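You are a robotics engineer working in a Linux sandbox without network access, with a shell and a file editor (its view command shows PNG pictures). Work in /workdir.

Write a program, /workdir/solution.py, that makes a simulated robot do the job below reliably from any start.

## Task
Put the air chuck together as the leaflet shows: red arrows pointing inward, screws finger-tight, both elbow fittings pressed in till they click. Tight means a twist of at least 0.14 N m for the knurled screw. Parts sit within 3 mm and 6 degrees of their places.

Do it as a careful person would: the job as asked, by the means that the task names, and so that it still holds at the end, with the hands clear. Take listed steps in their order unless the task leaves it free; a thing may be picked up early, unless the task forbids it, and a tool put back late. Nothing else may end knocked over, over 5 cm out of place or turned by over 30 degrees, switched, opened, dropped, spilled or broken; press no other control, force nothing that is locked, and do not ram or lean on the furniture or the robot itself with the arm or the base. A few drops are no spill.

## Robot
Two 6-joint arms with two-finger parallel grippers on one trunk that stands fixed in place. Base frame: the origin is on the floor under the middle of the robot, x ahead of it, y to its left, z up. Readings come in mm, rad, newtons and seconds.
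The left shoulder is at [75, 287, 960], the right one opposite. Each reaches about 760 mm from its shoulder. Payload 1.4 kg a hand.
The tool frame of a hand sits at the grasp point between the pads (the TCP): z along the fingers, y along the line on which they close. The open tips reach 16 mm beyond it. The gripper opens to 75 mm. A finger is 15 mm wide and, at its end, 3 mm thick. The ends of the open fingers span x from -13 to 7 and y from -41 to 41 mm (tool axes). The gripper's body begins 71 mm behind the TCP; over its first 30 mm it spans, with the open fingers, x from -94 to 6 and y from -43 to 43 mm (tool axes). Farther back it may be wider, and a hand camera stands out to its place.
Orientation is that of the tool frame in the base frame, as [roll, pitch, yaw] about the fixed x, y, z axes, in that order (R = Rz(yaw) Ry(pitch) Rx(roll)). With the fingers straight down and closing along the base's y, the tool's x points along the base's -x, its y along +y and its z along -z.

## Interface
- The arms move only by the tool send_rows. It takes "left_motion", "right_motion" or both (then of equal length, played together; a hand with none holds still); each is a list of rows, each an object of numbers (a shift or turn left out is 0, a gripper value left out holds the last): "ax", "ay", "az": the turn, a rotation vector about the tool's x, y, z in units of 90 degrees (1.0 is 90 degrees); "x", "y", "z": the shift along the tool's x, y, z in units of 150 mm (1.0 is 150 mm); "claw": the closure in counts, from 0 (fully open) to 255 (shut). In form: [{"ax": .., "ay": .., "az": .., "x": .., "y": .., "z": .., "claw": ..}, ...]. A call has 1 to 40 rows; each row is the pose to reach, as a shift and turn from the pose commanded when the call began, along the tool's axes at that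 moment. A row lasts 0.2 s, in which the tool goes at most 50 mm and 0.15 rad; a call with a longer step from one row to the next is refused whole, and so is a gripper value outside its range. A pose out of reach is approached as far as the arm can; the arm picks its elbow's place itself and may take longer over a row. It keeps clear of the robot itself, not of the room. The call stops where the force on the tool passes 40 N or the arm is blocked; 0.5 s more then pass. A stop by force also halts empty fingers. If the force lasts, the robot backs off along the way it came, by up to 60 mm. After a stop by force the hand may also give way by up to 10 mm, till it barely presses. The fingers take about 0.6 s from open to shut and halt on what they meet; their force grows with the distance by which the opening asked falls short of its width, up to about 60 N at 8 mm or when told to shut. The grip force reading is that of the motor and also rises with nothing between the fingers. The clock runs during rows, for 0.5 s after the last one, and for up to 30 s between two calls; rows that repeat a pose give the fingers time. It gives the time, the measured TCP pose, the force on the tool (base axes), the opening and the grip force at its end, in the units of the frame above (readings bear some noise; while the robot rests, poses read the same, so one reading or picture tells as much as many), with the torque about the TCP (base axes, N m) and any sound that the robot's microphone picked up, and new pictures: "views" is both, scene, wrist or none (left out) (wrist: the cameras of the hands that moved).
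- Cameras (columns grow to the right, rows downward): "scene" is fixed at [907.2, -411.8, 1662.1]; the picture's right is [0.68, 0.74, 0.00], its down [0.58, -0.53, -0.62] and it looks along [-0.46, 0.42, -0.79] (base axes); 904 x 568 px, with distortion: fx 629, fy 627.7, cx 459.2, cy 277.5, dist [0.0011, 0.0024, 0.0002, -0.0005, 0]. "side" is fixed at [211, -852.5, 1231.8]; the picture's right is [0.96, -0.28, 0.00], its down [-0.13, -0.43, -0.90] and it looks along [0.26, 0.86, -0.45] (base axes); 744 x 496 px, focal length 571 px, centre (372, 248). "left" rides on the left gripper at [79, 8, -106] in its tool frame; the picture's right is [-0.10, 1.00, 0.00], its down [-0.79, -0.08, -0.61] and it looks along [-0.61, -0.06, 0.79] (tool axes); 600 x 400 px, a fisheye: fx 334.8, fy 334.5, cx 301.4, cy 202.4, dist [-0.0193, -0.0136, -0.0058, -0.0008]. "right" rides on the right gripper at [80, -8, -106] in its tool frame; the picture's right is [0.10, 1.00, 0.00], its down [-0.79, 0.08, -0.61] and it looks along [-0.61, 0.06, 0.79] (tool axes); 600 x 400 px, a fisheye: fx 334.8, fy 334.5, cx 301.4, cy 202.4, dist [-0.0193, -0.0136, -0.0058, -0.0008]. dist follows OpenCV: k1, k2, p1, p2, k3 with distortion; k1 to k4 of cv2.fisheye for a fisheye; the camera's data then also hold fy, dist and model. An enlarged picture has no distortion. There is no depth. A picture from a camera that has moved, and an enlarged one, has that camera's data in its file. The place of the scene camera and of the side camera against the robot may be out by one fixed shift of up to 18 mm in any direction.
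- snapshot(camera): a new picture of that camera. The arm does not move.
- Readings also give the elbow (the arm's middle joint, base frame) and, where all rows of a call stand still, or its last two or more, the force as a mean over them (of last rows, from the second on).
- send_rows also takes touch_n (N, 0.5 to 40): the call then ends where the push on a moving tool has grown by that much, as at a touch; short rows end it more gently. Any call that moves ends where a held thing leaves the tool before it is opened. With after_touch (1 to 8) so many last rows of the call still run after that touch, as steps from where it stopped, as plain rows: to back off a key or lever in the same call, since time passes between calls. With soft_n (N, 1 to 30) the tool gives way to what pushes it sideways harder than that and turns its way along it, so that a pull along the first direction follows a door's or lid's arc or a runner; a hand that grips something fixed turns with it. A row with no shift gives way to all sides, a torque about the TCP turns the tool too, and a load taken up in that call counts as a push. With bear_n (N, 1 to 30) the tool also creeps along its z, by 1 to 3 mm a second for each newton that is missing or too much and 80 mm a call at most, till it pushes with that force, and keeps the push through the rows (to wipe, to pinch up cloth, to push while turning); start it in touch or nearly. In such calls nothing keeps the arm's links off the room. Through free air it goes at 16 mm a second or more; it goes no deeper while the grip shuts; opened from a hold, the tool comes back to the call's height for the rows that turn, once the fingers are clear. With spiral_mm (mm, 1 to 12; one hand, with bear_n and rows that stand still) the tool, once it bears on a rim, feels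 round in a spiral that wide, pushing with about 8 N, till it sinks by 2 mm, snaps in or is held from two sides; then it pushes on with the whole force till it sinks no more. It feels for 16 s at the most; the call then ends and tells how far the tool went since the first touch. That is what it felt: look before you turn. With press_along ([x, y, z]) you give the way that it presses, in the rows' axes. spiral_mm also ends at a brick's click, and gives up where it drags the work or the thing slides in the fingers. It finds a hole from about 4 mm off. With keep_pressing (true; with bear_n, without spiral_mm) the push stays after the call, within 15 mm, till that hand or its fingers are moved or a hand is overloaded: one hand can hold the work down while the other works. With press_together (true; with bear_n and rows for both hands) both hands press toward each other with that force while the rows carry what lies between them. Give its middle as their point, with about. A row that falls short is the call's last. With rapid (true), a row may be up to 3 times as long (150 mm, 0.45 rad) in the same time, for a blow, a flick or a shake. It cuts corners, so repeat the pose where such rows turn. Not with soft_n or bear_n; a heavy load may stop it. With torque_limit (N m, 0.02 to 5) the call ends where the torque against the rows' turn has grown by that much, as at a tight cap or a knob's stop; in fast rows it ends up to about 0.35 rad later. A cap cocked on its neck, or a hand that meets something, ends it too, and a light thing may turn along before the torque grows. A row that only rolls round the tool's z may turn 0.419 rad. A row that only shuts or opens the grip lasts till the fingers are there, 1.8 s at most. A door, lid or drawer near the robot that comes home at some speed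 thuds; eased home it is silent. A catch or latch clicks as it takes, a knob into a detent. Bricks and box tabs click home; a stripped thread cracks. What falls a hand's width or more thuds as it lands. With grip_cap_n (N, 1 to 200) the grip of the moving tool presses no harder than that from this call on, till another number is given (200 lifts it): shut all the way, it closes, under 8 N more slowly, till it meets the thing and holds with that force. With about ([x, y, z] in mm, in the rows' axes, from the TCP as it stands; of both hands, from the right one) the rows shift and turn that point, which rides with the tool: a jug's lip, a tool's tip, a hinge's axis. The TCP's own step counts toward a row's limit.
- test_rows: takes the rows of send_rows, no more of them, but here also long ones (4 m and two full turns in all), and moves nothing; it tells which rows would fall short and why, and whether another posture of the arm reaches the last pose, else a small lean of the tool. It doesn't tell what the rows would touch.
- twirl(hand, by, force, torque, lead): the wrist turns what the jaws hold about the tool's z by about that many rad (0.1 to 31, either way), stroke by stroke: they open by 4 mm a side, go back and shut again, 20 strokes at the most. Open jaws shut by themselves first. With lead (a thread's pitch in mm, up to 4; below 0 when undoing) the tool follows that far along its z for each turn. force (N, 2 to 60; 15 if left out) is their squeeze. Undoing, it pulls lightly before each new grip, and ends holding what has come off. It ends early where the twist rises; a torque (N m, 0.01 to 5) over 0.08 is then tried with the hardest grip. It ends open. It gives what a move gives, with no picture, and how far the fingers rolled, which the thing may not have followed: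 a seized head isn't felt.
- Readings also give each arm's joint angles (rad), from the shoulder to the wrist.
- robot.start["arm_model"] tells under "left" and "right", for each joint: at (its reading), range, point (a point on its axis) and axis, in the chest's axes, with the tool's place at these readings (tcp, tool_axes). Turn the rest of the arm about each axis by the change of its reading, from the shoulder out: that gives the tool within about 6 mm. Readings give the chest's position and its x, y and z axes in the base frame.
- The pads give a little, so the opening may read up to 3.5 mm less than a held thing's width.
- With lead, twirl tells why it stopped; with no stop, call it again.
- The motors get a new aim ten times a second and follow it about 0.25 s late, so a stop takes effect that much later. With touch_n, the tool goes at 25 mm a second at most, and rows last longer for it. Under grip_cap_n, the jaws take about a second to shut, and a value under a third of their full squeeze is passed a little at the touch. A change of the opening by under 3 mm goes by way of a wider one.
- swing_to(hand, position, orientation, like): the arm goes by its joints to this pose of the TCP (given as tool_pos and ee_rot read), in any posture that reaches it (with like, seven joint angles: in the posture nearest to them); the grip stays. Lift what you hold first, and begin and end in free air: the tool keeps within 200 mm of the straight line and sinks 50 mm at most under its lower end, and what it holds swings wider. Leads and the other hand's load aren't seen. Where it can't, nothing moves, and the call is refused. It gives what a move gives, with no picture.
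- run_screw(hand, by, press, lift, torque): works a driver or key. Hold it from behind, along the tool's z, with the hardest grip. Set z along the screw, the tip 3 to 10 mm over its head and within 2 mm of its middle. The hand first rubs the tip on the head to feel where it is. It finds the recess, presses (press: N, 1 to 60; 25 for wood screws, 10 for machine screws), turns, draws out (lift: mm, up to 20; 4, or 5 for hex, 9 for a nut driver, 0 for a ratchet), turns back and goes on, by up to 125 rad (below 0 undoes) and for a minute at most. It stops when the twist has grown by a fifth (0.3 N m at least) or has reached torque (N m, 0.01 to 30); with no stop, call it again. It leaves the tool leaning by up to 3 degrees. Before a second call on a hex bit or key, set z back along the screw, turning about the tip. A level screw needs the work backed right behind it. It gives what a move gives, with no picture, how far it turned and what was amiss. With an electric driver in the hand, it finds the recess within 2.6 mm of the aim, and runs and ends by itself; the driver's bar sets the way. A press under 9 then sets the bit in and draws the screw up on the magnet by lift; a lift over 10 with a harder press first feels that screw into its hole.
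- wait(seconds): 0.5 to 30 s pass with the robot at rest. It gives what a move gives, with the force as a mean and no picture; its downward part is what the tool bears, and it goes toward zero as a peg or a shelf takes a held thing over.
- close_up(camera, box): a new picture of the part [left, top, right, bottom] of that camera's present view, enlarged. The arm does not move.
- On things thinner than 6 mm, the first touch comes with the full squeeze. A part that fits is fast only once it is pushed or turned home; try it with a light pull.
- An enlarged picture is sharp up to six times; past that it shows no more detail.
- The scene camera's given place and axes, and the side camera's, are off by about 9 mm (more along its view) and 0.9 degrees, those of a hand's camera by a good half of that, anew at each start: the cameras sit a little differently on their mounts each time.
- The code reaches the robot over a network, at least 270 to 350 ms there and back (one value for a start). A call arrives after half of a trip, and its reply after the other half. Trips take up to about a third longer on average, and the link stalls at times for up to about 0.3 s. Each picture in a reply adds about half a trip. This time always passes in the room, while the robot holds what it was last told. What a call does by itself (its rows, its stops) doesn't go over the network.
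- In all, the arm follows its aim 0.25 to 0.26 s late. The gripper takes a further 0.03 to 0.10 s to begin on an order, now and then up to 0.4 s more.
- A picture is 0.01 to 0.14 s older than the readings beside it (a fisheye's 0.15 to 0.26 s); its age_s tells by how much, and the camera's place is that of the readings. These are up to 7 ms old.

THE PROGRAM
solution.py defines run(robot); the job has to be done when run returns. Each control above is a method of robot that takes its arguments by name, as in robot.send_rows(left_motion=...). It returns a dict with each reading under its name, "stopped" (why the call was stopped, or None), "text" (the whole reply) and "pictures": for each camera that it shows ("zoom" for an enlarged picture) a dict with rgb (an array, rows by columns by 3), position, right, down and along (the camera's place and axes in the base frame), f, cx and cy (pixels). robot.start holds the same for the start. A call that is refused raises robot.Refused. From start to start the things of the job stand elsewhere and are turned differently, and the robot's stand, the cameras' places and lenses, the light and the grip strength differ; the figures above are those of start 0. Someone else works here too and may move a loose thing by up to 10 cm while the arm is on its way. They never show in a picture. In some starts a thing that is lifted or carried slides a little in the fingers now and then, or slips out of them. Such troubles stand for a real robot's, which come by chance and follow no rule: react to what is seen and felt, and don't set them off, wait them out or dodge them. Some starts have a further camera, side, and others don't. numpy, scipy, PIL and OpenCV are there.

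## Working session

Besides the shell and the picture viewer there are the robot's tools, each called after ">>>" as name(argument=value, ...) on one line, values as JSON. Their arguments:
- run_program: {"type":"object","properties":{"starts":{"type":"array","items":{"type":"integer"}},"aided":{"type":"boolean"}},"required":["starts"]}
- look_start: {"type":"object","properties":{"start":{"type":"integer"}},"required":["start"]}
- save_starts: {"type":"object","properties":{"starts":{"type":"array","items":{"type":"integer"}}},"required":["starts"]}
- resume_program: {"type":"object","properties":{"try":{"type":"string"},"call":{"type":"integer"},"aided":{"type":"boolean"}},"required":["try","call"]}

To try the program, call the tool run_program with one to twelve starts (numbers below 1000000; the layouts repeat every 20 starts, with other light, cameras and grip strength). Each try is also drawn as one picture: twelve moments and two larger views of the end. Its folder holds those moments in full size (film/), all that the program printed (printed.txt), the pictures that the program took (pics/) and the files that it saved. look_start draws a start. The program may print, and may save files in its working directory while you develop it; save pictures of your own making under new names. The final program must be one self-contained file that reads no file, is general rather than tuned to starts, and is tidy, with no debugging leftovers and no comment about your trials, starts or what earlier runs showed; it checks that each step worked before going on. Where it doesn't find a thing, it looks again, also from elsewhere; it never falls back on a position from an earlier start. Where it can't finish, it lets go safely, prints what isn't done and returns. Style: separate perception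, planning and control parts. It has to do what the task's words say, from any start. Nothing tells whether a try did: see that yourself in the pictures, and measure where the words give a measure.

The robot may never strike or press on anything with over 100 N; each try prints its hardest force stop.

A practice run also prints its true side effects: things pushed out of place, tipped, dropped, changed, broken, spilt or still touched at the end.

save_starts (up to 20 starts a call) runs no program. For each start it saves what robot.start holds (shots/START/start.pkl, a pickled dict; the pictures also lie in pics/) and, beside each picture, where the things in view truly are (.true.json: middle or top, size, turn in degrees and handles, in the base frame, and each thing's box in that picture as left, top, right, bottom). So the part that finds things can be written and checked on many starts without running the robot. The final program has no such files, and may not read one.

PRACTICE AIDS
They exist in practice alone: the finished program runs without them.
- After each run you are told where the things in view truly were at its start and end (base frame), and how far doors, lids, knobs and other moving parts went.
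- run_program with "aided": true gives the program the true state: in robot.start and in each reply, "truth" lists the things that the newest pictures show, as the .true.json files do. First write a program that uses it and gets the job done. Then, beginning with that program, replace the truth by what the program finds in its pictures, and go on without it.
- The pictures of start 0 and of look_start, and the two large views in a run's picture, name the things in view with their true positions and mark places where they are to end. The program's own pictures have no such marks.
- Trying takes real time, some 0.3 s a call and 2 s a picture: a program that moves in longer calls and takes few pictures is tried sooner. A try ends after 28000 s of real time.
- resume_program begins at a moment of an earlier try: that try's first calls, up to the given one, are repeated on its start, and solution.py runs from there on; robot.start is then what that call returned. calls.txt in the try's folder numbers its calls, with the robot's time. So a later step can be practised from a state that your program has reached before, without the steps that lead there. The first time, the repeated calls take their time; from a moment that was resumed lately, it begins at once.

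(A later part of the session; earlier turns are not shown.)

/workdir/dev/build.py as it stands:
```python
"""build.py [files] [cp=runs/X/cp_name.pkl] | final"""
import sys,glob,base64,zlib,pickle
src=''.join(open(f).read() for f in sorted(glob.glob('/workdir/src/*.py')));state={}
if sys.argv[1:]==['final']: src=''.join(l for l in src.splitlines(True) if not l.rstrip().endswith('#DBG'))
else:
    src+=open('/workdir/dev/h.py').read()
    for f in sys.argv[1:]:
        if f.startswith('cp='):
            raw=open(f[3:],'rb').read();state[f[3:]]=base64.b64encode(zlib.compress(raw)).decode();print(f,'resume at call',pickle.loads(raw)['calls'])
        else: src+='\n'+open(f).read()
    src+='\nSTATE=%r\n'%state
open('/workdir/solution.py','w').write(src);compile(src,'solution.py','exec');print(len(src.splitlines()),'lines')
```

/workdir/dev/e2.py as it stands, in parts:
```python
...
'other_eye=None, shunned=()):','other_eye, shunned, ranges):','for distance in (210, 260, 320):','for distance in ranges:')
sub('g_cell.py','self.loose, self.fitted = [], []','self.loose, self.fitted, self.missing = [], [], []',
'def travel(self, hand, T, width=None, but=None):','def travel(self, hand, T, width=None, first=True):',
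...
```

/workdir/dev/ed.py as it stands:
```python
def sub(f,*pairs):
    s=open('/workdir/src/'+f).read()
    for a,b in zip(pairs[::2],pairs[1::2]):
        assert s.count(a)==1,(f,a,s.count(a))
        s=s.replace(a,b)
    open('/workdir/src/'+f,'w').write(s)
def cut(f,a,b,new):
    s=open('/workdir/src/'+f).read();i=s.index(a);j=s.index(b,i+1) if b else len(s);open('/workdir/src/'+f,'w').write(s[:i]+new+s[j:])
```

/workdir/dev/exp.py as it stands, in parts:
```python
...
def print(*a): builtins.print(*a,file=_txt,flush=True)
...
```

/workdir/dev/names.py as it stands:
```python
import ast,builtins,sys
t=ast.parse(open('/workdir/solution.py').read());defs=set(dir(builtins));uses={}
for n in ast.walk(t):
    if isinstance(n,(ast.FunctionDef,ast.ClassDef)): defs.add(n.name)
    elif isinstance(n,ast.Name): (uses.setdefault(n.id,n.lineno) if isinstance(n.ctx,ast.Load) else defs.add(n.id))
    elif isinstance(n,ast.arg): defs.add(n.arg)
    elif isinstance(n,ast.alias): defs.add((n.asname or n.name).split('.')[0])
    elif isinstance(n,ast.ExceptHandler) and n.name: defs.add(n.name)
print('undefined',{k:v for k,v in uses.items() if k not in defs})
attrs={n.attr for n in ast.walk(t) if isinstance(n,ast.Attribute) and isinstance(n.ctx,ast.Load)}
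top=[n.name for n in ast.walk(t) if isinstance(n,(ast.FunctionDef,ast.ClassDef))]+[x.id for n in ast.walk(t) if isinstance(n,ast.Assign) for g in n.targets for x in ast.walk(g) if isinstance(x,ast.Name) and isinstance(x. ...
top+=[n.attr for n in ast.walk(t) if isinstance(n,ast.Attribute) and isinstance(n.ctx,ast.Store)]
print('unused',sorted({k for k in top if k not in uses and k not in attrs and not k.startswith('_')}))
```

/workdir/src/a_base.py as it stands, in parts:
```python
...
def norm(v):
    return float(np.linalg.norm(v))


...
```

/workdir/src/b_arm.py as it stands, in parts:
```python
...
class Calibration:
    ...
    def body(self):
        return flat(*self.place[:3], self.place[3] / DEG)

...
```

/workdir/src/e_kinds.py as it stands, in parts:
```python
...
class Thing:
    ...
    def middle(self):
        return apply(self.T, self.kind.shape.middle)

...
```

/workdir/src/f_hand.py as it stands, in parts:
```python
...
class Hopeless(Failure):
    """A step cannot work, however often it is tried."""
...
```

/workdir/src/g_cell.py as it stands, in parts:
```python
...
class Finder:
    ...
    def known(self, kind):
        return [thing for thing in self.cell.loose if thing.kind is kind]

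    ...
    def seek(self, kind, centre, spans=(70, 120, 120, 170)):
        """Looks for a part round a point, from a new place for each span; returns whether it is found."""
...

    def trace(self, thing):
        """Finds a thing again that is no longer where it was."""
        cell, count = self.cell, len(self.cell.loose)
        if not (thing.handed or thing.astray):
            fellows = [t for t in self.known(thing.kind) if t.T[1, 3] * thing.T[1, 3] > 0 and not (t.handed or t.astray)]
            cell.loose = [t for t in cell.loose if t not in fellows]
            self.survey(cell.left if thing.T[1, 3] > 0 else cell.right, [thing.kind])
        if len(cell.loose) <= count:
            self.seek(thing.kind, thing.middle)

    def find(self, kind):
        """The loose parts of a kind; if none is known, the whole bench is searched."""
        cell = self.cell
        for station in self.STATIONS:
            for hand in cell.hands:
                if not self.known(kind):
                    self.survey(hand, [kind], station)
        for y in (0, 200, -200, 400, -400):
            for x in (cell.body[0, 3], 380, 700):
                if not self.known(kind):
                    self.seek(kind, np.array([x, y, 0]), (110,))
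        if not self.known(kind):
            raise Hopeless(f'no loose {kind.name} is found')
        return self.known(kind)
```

```bash
cd /workdir/dev; cat > e22.py <<'EOF'
from ed import *
sub('g_cell.py',
'''    def trace(self, thing):
        """Finds a thing again that is no longer where it was."""
''','''    def comb(self, kind):
        """Looks all over the bench for one more part of a kind; returns whether it is found."""
        centres = [np.array([x, y, 0]) for y in (0, 200, -200, 400, -400) for x in (self.cell.body[0, 3], 380, 700)]
        return any(self.seek(kind, centre, (110,)) for centre in centres)

    def trace(self, thing):
        """Finds a thing again that is no longer where it was; nothing may be built on one that is lost in the chuck."""
''',
'''        if len(cell.loose) <= count:
            self.seek(thing.kind, thing.middle)
''','''        if len(cell.loose) > count or self.seek(thing.kind, thing.middle):
            return
        if norm(thing.middle[:2] - cell.body[:2, 3]) < 80 and not self.comb(thing.kind):
            raise Hopeless(f'a {thing.kind.name} is lost in the chuck')
''',
'''        for y in (0, 200, -200, 400, -400):
            for x in (cell.body[0, 3], 380, 700):
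                if not self.known(kind):
                    self.seek(kind, np.array([x, y, 0]), (110,))
        if not self.known(kind):
            raise''','''        if not (self.known(kind) or self.comb(kind)):
            raise''')
EOF
python e22.py; cd ..; cat src/a_base.py src/b_arm.py src/f_hand.py src/h_screw.py | grep -v '#DBG$'
```

```text
"""Puts the air chuck together with two arms, by the leaflet's steps.

Perception fits the edges of the known parts to pictures of the hand cameras. Planning chooses grips, view points and
paths. Control leads the soft joints, and handles and screws the parts. The job checks each part before the next.
"""

from contextlib import suppress

import cv2
import numpy as np
from scipy.spatial.transform import Rotation

# ======================================================================================
# Geometry helpers. Lengths are in mm; a pose is a 4 x 4 matrix.
# ======================================================================================

UP = np.array([0.0, 0.0, 1.0])
DEG = np.pi / 180


def pose(p=(0, 0, 0), R=None):
    T = np.eye(4)
    T[:3, 3] = p
    if R is not None:
        T[:3, :3] = R
    return T


def rot(v):
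    return cv2.Rodrigues(np.asarray(v, float))[0]


def rotvec(R):
    return Rotation.from_matrix(R[:3, :3]).as_rotvec()


def yawed(degrees):
    return rot(UP * degrees * DEG)


def flat(x, y, z, yaw=0.0):
    return pose((x, y, z), yawed(yaw))


def yaw_of(T):
    return np.arctan2(T[1, 0] - T[0, 1], T[0, 0] + T[1, 1]) / DEG


def tilt_of(T):
    return np.arccos(np.clip(T[2, 2], -1, 1)) / DEG


def wrap(degrees, period=360.0):
    return (degrees + period / 2) % period - period / 2


def inv(T):
    return pose(-T[:3, :3].T @ T[:3, 3], T[:3, :3].T)


def apply(T, P):
    return np.asarray(P, float) @ T[:3, :3].T + T[:3, 3]


def twist(d):
    """The pose of a shift d[:3] and a turn d[3:]."""
    return pose(d[:3], rot(d[3:]))


def untwist(T):
    return np.r_[T[:3, 3], rotvec(T)]


def shifted(T, d):
    return pose(T[:3, 3] + d, T[:3, :3])


def turned(T, v, about):
    """T turned by the rotation vector v about a point, both in the base frame."""
    R = rot(v)
    return pose(about - R @ about, R) @ T


def norm(v):
    return float(np.linalg.norm(v))


def unit(v):
    return np.asarray(v, float) / max(norm(v), 1e-9)


def spread(shift, turn):
    """Information matrix of a pose with these standard deviations (mm, degrees)."""
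    s = np.r_[np.broadcast_to(shift, 3), np.broadcast_to(turn, 3) * DEG]
    return np.diag(1 / s ** 2)



# ======================================================================================
# The robot's own geometry, and its calibration from pictures of the chuck body
# ======================================================================================

UPPER_ARM, FOREARM, FOREARM_BEND, WRIST_LINK = 264.0, np.hypot(60, 245), np.arctan2(60, 245), 74.0
WRIST_IN_TOOL = np.array([-44.0, 0.0, -166.3])
FINGERTIP = np.array([3.0, 0.0, 16.0])
FINGER_CORNER = np.array([7.0, 0.0, 16.0])
# The elbow stays well bent: near the straight, the joints' friction reads as a great force on the tool.
JOINT_LOW = np.array([-2.5, -1.4, 0.57, -1.50, 0.15, -2.02])
ELBOW_RESERVE = np.array([0, 0, 0.09, 0, 0, 0])
JOINT_HIGH = np.array([2.5, 2.0, 2.90, 1.50, 2.98, 2.02])


def tool_turn(heading, tilt):
    """Fingers down, leaning by tilt so that they point toward heading; they close on the level."""
    return yawed(heading) @ rot([0, -tilt * DEG, 0]) @ np.diag([-1.0, 1.0, -1.0])


def heading_of(T):
    return np.arctan2(-T[0, 1], T[1, 1]) / DEG


class Linkage:
    """Nominal kinematics of one arm."""

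    def __init__(self, side):
        g = self.sign = 1.0 if side == 'left' else -1.0
        self.points = np.array([[60, 0, 920], [80, 0, 960], [80, 0, 1224], [20, 0, 1469], [20, 0, 1543],
                                [20, 0, 1543]]) + [0, 300 * g, 0]
        self.axes = np.array([[0, 0, -g], [0, 1, 0], [0, 1, 0], [0, 1, 0], [-g, 0, 0], [0, 1, 0]])
        R = np.array([[1, 0, 0], [0, 0, -g], [0, g, 0]])
        self.tool = pose(self.points[5] - R @ WRIST_IN_TOOL, R)

    def frames(self, q):
        """The tool's pose, and a point and the axis of each joint."""
        R, p, points, axes = np.eye(3), np.zeros(3), [], []
        for point, axis, angle in zip(self.points, self.axes, q):
            points.append(R @ point + p)
            axes.append(R @ axis)
            R = R @ rot(axis * angle)
            p = points[-1] - R @ point
        return pose(p, R) @ self.tool, np.array(points), np.array(axes)

    def forward(self, q):
        return self.frames(q)[0]

    def jacobian(self, q, at):
        _, points, axes = self.frames(q)
        return np.vstack([np.cross(axes, at - points).T, axes.T])

    def inverse(self, T):
        """Joint angles for a tool pose; the arm comes out straight if the pose is too far."""
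        g, x, z = self.sign, T[:3, 0], T[:3, 2]
        wrist = apply(T, WRIST_IN_TOOL) - self.points[0] * [1, 1, 0]
        azimuth = np.arctan2(wrist[1], wrist[0])
        out, across = yawed(azimuth / DEG)[:, :2].T
        pitch = np.arctan2(z @ out, z[2]) % (2 * np.pi)
        r = wrist @ out - 20 - WRIST_LINK * np.sin(pitch)
        h = wrist[2] - 960 - WRIST_LINK * np.cos(pitch)
        bend = np.arccos(np.clip((r * r + h * h - UPPER_ARM ** 2 - FOREARM ** 2) / (2 * UPPER_ARM * FOREARM), -1, 1))
        shoulder = np.arctan2(r, h) - np.arctan2(FOREARM * np.sin(bend), UPPER_ARM + FOREARM * np.cos(bend))
        elbow = bend + FOREARM_BEND
        m = out * np.cos(pitch) - UP * np.sin(pitch)
        return np.array([-g * azimuth, shoulder, elbow, pitch - shoulder - elbow,
                         np.arccos(np.clip(-g * z @ across, -1, 1)), np.arctan2(-g * x @ np.cross(z, m), x @ m)])

    def weight_torques(self, q):
        """Rough torques (N m) of the arm's own weight."""
        T, P, A = self.frames(q)
        centres = np.array([(P[1] + P[2]) / 2, (P[2] + P[3]) / 2, (P[3] + P[4]) / 2, P[4], apply(T, [-44, 0, -90])])
        masses = np.triu(np.tile([1.2, 1.0, 0.5, 0.4, 0.7], (6, 1)), -1)
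        levers = masses @ centres - masses.sum(1, keepdims=True) * P
        return np.sum(A * np.cross(levers, -9.81e-3 * UP), axis=1)


def joint_room(q):
    """How far the nearest joint is from its limit (rad); below zero is out of reach."""
    return float(np.min(np.minimum(q - JOINT_LOW - ELBOW_RESERVE, JOINT_HIGH - q)))


def within_limits(q):
    return np.clip(q, JOINT_LOW + 0.01, JOINT_HIGH - 0.01)


class ArmModel:
    """Where the tool and the camera truly are, given what the motors read.

    The unknowns are, per joint, an offset, a sag under weight and a play, and the camera's seat.
    """

    USUAL = np.r_[np.zeros(6), [0, 0.5, 1, 7, 7, 3], [2.4, 1.2, 0.5, 0.3, 1.6, 0.6], np.zeros(6)] * np.repeat([1e-3, 1], [18, 6])
    SCATTER = np.r_[np.full(6, 0.04), np.array([1, 1, 2, 3, 3, 3, 1.5, 1, 1, 1.5, 1.5, 1.5]) * 1e-3, 4, 4, 8, [0.008] * 3]

    def __init__(self, side, mount):
        self.linkage = Linkage(side)
        self.nominal_mount = mount
        self.values = self.USUAL.copy()

    @property
    def mount(self):
        return self.nominal_mount @ twist(self.values[18:])

    def effects(self, q, strain):
        return np.array([np.ones(6), self.linkage.weight_torques(q), -np.tanh(strain / 0.002)])

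    def true_joints(self, q, strain):
        return q + np.sum(self.effects(q, strain) * self.values[:18].reshape(3, 6), axis=0)

    def tool(self, q, strain=np.zeros(6)):
        return self.linkage.forward(self.true_joints(q, strain))

    def room(self, T):
        """How far the tool pose T keeps the joints from their limits."""
        return joint_room(self.linkage.inverse(T) - self.values[:6])

    def joints(self, T, strain=np.zeros(6)):
        """The readings at which the tool truly has the pose T."""
        q = true = self.linkage.inverse(T)
        q = q - self.values[:6]
        return q + true - self.true_joints(q, strain)

    def reach(self, T, strain=np.zeros(6)):
        """The readings that take the fingertips to their place in the pose T; the tool leans out if that is too far."""
        tip = apply(T, FINGERTIP)
        axis = unit(np.cross(tip - self.linkage.points[0], UP))
        for lean in np.r_[0:10:0.25, 10:35]:
            q = self.joints(turned(T, axis * lean * DEG, tip), strain)
            if q[2] > JOINT_LOW[2] + 0.01:
                break
        return within_limits(q)


def screws_of(points, axes):
    """Twists about the origin of turns about these lines, as columns."""
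    return np.vstack([np.cross(points, axes).T, axes.T])


class Calibration:
    """Least-squares fit of both arms' models and of the chuck body's place to all sightings of it."""

    def __init__(self, models, place):
        self.models, self.sightings, self.seats = models, [], {}
        self.guess = np.r_[place, 0.0]
        self.place = self.guess.copy()

    @property
    def body(self):
        return flat(*self.place[:3], self.place[3] / DEG)

    def add(self, side, q, strain, camera_in_body, info):
        self.sightings.append((side, q, strain, camera_in_body, np.linalg.inv(info + spread(30, 10))))
        for _ in range(4 if len(self.sightings) < 12 else 1):
            self.improve()

    def add_seat(self, side, camera_in_tool, info):
        """Takes in a sighting of the hand's own fingers."""
        covariance = np.linalg.inv(info + spread(30, 10)) + np.linalg.inv(spread(0.2, 0.7))
        self.seats[side] = camera_in_tool, np.linalg.inv(covariance)
        for _ in range(2):
            self.improve()

    def improve(self):
        sides = list(self.models)
        scatter = np.r_[ArmModel.SCATTER, ArmModel.SCATTER, 60, 60, 2, 0.2]
        off = np.concatenate([self.models[s].values - ArmModel.USUAL for s in sides] + [self.place - self.guess])
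        H, pull, to_body = np.diag(scatter ** -2.0), -off / scatter ** 2, inv(self.body)
        for side, q, strain, seen, covariance in self.sightings:
            model, first = self.models[side], 24 * sides.index(side)
            T, P, A = model.linkage.frames(model.true_joints(q, strain))
            camera = to_body @ T @ model.mount
            joints = screws_of(apply(to_body, P), A @ to_body[:3, :3].T)
            J = np.zeros((6, 52))
            J[:, first:first + 18] = np.tile(joints, 3) * model.effects(q, strain).ravel()
            J[:3, first + 18:first + 21] = camera[:3, :3]
            J[:, first + 21:first + 24] = screws_of(camera[:3, 3], camera[:3, :3].T)
            J[:3, 48:51], J[5, 51] = -to_body[:3, :3], -1
            error = untwist(seen @ inv(camera))
            W = np.linalg.inv(4 * covariance + 1e-6 * joints @ joints.T + np.linalg.inv(spread(0.2, 0.05)))
            W = W / (1 + error @ W @ error / 40) if len(self.sightings) > 10 else W
            H += J.T @ W @ J
            pull += J.T @ W @ error
        for side, (seen, W) in self.seats.items():
            mount, first = self.models[side].mount, 24 * sides.index(side) + 18
            J = np.c_[np.r_[mount[:3, :3], np.zeros((3, 3))], screws_of(mount[:3, 3], mount[:3, :3].T)]
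            H[first:first + 6, first:first + 6] += J.T @ W @ J
            pull[first:first + 6] += J.T @ W @ untwist(seen @ inv(mount))
        step = np.linalg.solve(H, pull)
        for k, side in enumerate(sides):
            self.models[side].values += step[24 * k:24 * k + 24]
        self.place += step[48:]


# ======================================================================================
# Control: one arm with its gripper and camera
# ======================================================================================


class Failure(Exception):
    """A step did not work."""


class NotSeen(Failure):
    """A look gave nothing to go by."""


class Hopeless(Failure):
    """A step cannot work, however often it is tried."""


class Stopped(Failure):
    """A move ended before its last row."""


def claw_for(width):
    return float(np.clip(255 * (1 - width / 75), 0, 255))


def read_pose(reply, side):
    return pose(reply[side + '_tool_pos'], Rotation.from_euler('xyz', reply[side + '_ee_rot']).as_matrix())


def camera_pose(picture):
    axes = np.array([picture['right'], picture['down'], picture['along']]).T
    return pose(picture['position'], Rotation.from_matrix(axes).as_matrix())


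def row_length(A, B):
    """The step between two poses, as a share of a long row."""
    d = untwist(inv(A) @ B)
    return max(norm(d[:3]) / 44, norm(d[3:]) / 0.135)


class Hand:
    """Sends joint aims as rows. The aims lead the joints by what their friction and the load take."""

    STIFFNESS = np.array([80.0, 80, 80, 10, 10, 10])
    FRICTION = np.outer([-1, 1], [4.8, 14.5, 7.5, 7.8, 10.2, 6.5]) * 1e-3

    def __init__(self, robot, side):
        self.robot, self.side, self.other = robot, side, None
        picture = robot.start['pictures'][side]
        self.lens = {k: picture[k] for k in ('f', 'fy', 'cx', 'cy', 'dist')}
        self.frame = np.array(picture['rgb'].shape[1::-1])
        self.model = ArmModel(side, inv(read_pose(robot.start, side)) @ camera_pose(picture))
        self.linkage = self.model.linkage
        self.take(robot.start)
        self.aim = self.linkage.inverse(read_pose(robot.start, side))
        self.leads = self.FRICTION.copy()
        self.way = np.zeros(6)
        self.fix = np.eye(4)
        self.load = None
        self.shut = self.adrift = False
        self.heard = ''

    def take(self, reply):
        """Joint angles from the coarse joint readings and the finer pose reading together."""
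        q, read = np.delete(reply[self.side + '_joint angles'], 2), read_pose(reply, self.side)
        T = self.linkage.forward(q)
        J, W = self.linkage.jacobian(q, T[:3, 3]), spread(0.08, 0.07)
        error = np.r_[read[:3, 3] - T[:3, 3], rotvec(read @ inv(T))]
        self.q = q + np.linalg.solve(J.T @ W @ J + np.eye(6) / 0.0007 ** 2, J.T @ W @ error)
        self.width = reply[self.side + '_grip_width']

    @property
    def strain(self):
        return self.aim - self.q

    @property
    def T(self):
        """The tool's pose: the arm's model, with the correction from the last sight of the chuck."""
        return self.fix @ self.model.tool(self.q, self.strain)

    @property
    def camera(self):
        return self.T @ self.model.mount

    @property
    def carried(self):
        """The pose of the part in the fingers; load holds it in the tool's frame."""
        return self.T @ self.load.T

    @property
    def foot(self):
        """The carried part's foot, in the tool's frame."""
        return apply(self.load.T, self.load.kind.foot)

    def short_of(self, T):
        """The way from the carried part's foot to where it would be in the pose T."""
        return apply(T, self.load.kind.foot) - apply(self.T, self.foot)

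    @property
    def solids(self):
        return [(Gripper(self.width), self.T)] + ([(self.load.kind.shape, self.carried)] if self.load else [])

    @property
    def balls(self):
        return arm_balls(self.model, self.q, self.width)

    def joints(self, T):
        return self.model.joints(inv(self.fix) @ T, self.strain)

    def order(self, control, **arguments):
        """Calls a control of the robot and takes in its readings."""
        try:
            reply = control(**arguments)
        except self.robot.Refused as refusal:
            raise Failure(str(refusal)) from None
        self.take(reply)
        self.other.take(reply)
        self.heard += str(reply.get('heard', ''))
        return reply

    def rows(self, aims):
        """The aims with as many between them as it takes to make no row too long."""
        rows = [self.aim]
        for aim in aims:
            for n in range(2, 99):
                steps = np.linspace(rows[-1], aim, n)
                poses = [self.linkage.forward(q) for q in steps]
                if max(map(row_length, poses, poses[1:])) < 1.03:
                    break
            rows += list(steps[1:])
        return rows[1:]

    def play(self, aims, width=None, **options):
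        """Runs joint aims, one a row unless a step is too long. Raises Stopped where the arm stops short."""
        if self.adrift:
            self.anchor()
        rows = self.rows(aims)
        self.shut = self.shut if width is None else width == 0
        for first in range(0, len(rows), 40):
            base, motion = inv(self.linkage.forward(self.aim)), []
            for q in rows[first:first + 40]:
                step = untwist(base @ self.linkage.forward(q)) / np.repeat([150, np.pi / 2], 3)
                motion.append(dict(zip(('x', 'y', 'z', 'ax', 'ay', 'az'), map(float, step))))
                if width is not None:
                    motion[-1]['claw'] = claw_for(width)
            reply = self.order(self.robot.send_rows, **{self.side + '_motion': motion}, **options)
            self.aim = np.array(q)
            if reply['stopped'] or 'out of reach' in reply['text']:
                self.aim, self.way, self.adrift, self.other.adrift = self.q.copy(), np.zeros(6), True, True
                raise Stopped(reply['stopped'] or f'the {self.side} arm fell short')
        return reply

    def anchor(self):
        """Makes the aim the commanded pose again; a stop of either hand, or a row that falls short, changes that."""
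        T = self.linkage.forward(self.aim)
        try:
            reply = self.order(self.robot.swing_to, hand=self.side, position=T[:3, 3].tolist(),
                               orientation=Rotation.from_matrix(T[:3, :3]).as_euler('xyz').tolist(),
                               like=np.insert(self.aim, 2, 0).tolist())
        except Failure:
            return
        self.adrift = bool(reply['stopped'])

    def effort(self, q, force, point, torque=(0, 0, 0)):
        """The lead with which the tool exerts a force (N) at a point of its own frame, and a torque (N m)."""
        J = self.linkage.jacobian(q, apply(self.linkage.forward(q), point))
        return (J[:3].T @ force / 1000 + J[3:].T @ torque) / self.STIFFNESS

    def lead(self, q, way):
        """The lead that bears the load and takes the share way of each joint's friction."""
        lead = self.leads.mean(0) + way * (self.leads[1] - self.leads[0]) / 2
        return lead + self.effort(q, UP * self.load.kind.weight, self.load.middle) if self.load else lead

    def resting_lead(self, q, way):
        return self.lead(q, np.where(way < 0, -1, 1) * [0.65, 0.35, 0.35, 0.35, 0.4, 0.4])

    def learn(self, target, moved):
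        """Corrects the leads of the joints that have just moved by what they fell short."""
        for j in np.flatnonzero(moved):
            k = int(self.way[j] > 0)
            change = np.clip(0.6 * (target[j] - self.q[j]), -0.006, 0.006)
            self.leads[k, j] += change
            self.leads[1 - k, j] += change * (0.5 if 0 < j < 4 else -0.5)
        middle, half = self.leads.mean(0), (self.leads[1] - self.leads[0]) / 2
        half = np.clip(half, 0.55 * self.FRICTION[1], 1.45 * self.FRICTION[1])
        self.leads = np.clip(middle, -0.009, 0.009) + np.outer([-1, 1], half)

    def paced(self, path, pace):
        """The path cut into rows that gather speed and lose it gently."""
        poses = [self.linkage.forward(q) for q in path]
        at = np.r_[0, np.cumsum([row_length(A, B) + 1e-6 for A, B in zip(poses, poses[1:])])]
        marks = [0.0]
        while marks[-1] < at[-1]:
            marks.append(marks[-1] + min(pace, 0.12 + 0.8 * marks[-1], 0.03 + 0.4 * (at[-1] - marks[-1])))
        return np.array([np.interp(marks[1:], at, joint) for joint in np.transpose(path)]).T

    def follow(self, path, width=None, pace=0.85, free=True):
        """Goes along a path of joint angles and comes to rest at its end."""
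        last, aims, run = self.q, [], np.zeros(6)
        for q in self.paced([self.q, *path], pace):
            self.way = np.clip(self.way + (q - last) / 0.001, -1, 1)
            run = np.where((q - last) * run < 0, 0, run) + q - last
            aims.append(q + self.lead(q, self.way))
            last = q
        self.play(aims + [aims[-1]] * 2 + [last + self.resting_lead(last, self.way)], width)
        short = norm((self.linkage.forward(self.q) - self.linkage.forward(last))[:3, 3])
        if short > 25:
            self.relax()
            raise Stopped(f'the {self.side} hand is held up')
        if free:
            self.learn(last, np.abs(run) > 0.004)
            self.adrift |= short > 7

    def line(self, T, level_first=0.5):
        """Joint angles along a line to the tool pose T, of which the level shift and the turn come first."""
        A, q = self.T, self.joints(T)
        strain = self.resting_lead(q, np.where(np.abs(q - self.q) > 0.004, q - self.q, self.way))
        shift, turn = T[:3, 3] - A[:3, 3], rotvec(T @ inv(A))
        path = []
        for u in np.linspace(0, 1, int(norm(shift) / 4 + norm(turn) / 0.05) + 3)[1:]:
            v = min(u / level_first, 1)
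            B = pose(A[:3, 3] + shift * [v, v, u], rot(turn * v) @ A[:3, :3])
            path.append(self.model.reach(inv(self.fix) @ B, self.strain + (strain - self.strain) * v))
        return path

    def move(self, T, width=None, pace=0.3, free=True):
        self.follow(self.line(T), width, pace, free)

    def poise(self, T, width=None):
        """Moves to the pose T, and again as long as the fingertips are well off their place."""
        for _ in range(5):
            off = apply(self.T, FINGERTIP) - apply(T, FINGERTIP)
            if norm(off[:2]) < 2.5 and -2.2 < off[2] < 3:
                return
            self.move(T, width, pace=0.2)

    def rise(self, height, width=None):
        self.move(shifted(self.T, UP * height), width, free=False)

    def nudge(self, step, free=True):
        """Turns only those joints for which step is not zero."""
        moved, target = step != 0, self.q + step
        self.way = np.where(moved, np.sign(step), self.way)
        ramp = [self.q + step * u + self.lead(target, self.way) for u in (0, 0.5, 1, 1, 1)]
        self.play([np.where(moved, aim, self.aim) for aim in ramp + [target + self.resting_lead(target, self.way)]])
        self.learn(target, moved & free)

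    def relax(self):
        """Takes all pressure off, where the tool is."""
        rest = self.q + self.resting_lead(self.q, self.way)
        self.play(list(np.linspace(self.aim, rest, 3 + int(np.abs(rest - self.aim).max() / 0.05))[1:]))

    def press(self, point, force, sway=0.0, shift=np.zeros(3), aside=np.zeros(3)):
        """Pushes a point of the tool down, swaying round with a level force so that it finds its way.

        The aim also moves on by shift, and the force aside is added. Ends still pushing.
        """
        q, aims = self.q, []
        step = self.joints(shifted(self.T, shift)) - self.joints(self.T)
        self.way = np.tanh(step / 0.004)
        self.way[1] = 1
        ramp = int(max(3, norm(shift) / 3, force / 2.5))
        for k in range(1, ramp + (13 if sway else 3)):
            u, level = min(k / ramp, 1), sway * np.clip((k - ramp + 1) / 3, 0, 1) * (k < ramp + 11)
            F = np.array([level * np.cos(k * np.pi / 4), level * np.sin(k * np.pi / 4), -force * u]) + aside * u
            at = q + step * u
            aims.append(at + self.lead(at, self.way) + self.effort(at, F, point, UP * level * 0.06 * (-1) ** (k // 2)))
        return self.play(aims)

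    def wring(self, path, force, pace, **options):
        """Follows a path that turns a fixed thing clockwise, pushing it down; returns the twist read at its end (N m)."""
        last, aims = self.q, []
        for q in self.paced([self.q, *path], pace):
            self.way = np.clip(self.way + (q - last) / 0.001, -1, 1)
            aims.append(q + self.lead(q, self.way) + self.effort(q, -UP * force, FINGERTIP))
            last = q
        return self.play(aims + [aims[-1]] * 2, **options)[self.side + '_torque'][2]

    def set_jaws(self, width, force=200):
        return self.play([self.aim] * 2, width, grip_cap_n=force)

    def picture(self, points, margin=6):
        """An enlarged picture that takes in these points."""
        X = apply(inv(self.camera), points)
        r = np.hypot(X[:, 0], X[:, 1])
        angle = np.minimum(np.arctan2(r, X[:, 2]), 1.2)
        bent = angle * np.polyval([*self.lens['dist'][::-1], 1], angle ** 2) / np.maximum(r, 1e-6)
        uv = X[:, :2] * bent[:, None] * [self.lens['f'], self.lens['fy']] + [self.lens['cx'], self.lens['cy']]
        low, high = np.maximum(uv.min(0) - margin, [90, 0]), np.minimum(uv.max(0) + margin, self.frame - [90, 0])
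        if np.any(high - low < 20):
            raise NotSeen('the place to look at is out of sight')
        try:
            return self.robot.close_up(camera=self.side, box=[int(v) for v in (*low, *high)])['pictures']['zoom']
        except self.robot.Refused as refusal:
            raise NotSeen(str(refusal)) from None


class Screwing:
    """Runs a knurled screw that stands in its hole down with the fingers, stroke by stroke, till it is tight."""

    HOLD, OPEN = Hold((0, 0, 23), 0, 20), 29
    TIGHT = 0.18

    def __init__(self, cell, screw):
        self.cell, self.screw, self.T = cell, screw, screw.T
        strokes = plan_strokes(cell.models, self.HOLD, self.T, cell.solids(screw))
        if strokes is None:
            raise Failure('there is no room to turn the screw')
        side, tilt, self.first, self.last = strokes
        self.hand, self.grip = cell.hand(side), grip_pose(self.HOLD, tilt)

    def tool(self, heading):
        return pose(self.T[:3, 3], yawed(heading)) @ self.grip

    def arc(self, heading):
        """Joint angles round the screw, from where the hand is to this heading."""
        now = heading_of(self.hand.T)
        headings = np.linspace(now, heading, int(abs(heading - now) / 5) + 2)[1:]
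        return [within_limits(self.hand.joints(self.tool(h))) for h in headings]

    def height(self):
        """How far the screw stands above its seat; None if it does not show."""
        cell, shape = self.cell, SCREW.shape
        try:
            view = cell.register(self.hand, apply(self.T, (0, 0, 15)), 55, [(shape, self.T)])
        except NotSeen:
            return None
        fits = [fit_shape(view, shape, shifted(self.T, UP * z), spread([0.3, 0.3, 3], 1), 2.5, cell.solids(self.screw))
                for z in (0, 3, 6)]
        fit = max(fits, key=lambda f: f.share)
        return fit.T[2, 3] - self.T[2, 3] if fit.share > 0.5 else None

    def turn(self, start, end, pace, **options):
        """Grips the head and turns it between two headings; returns the twist read, or None if stopped."""
        hand = self.hand
        hand.poise(self.tool(start))
        hand.set_jaws(0)
        try:
            twist = hand.wring(self.arc(end), 2.0, pace, **options)
        except Stopped:
            twist = None
        hand.relax()
        hand.set_jaws(self.OPEN)
        return twist

    def is_tight(self):
        """Compares the twist of a short turn of the head with that of the same turn with open fingers."""
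        hand, start = self.hand, (self.first + self.last) / 2 + 10
        hand.follow(self.arc(start))
        idle = hand.wring(self.arc(start - 20), 0.0, 0.2)
        hand.follow(self.arc(start))
        twist = self.turn(start, start - 20, 0.2)
        return twist is not None and twist - idle > self.TIGHT

    def run_down(self):
        cell, hand = self.cell, self.hand
        cell.park(hand.other)
        cell.travel(hand, shifted(self.tool(self.first), UP * 22), self.OPEN)
        hand.move(self.tool(self.first), pace=0.2)
        stopped = False
        for _ in range(26):
            height = self.height()
            self.screw.fast |= height is not None and height < SCREW.proud - 3
            if stopped if height is None else height < (0.7 if stopped else 0.15):
                if self.is_tight():
                    self.screw.fast = True
                    hand.rise(25)
                    return
                hand.follow(self.arc(self.first))
            limit = {'torque_limit': self.TIGHT} if height is None or height < 1.3 else {}
            stopped = self.turn(self.first, self.last, 0.7, **limit) is None
            hand.follow(self.arc(self.first))
        raise Failure('the screw does not get tight')
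```

```bash
cd /workdir; python dev/build.py final; python dev/names.py; grep -nE '\b(say|shot|TRACE|traceback|checkpoint|VIEWS|snap_state|_N)\b|DBG|open\(|pickle' solution.py; awk 'length>130{print FILENAME": "FNR": "length}' solution.py; python -c "import solution; print('ok')"; python -m pyflakes solution.py 2>&1 | head; rm -rf src_036; cp -r src src_036; cp solution.py final_036.py; df -h /workdir | tail -1
```

```text
2618 lines
undefined {}
unused []
ok
python3.13: No module named pyflakes
/dev/vda        252G  3.7G   78G   5% /
```

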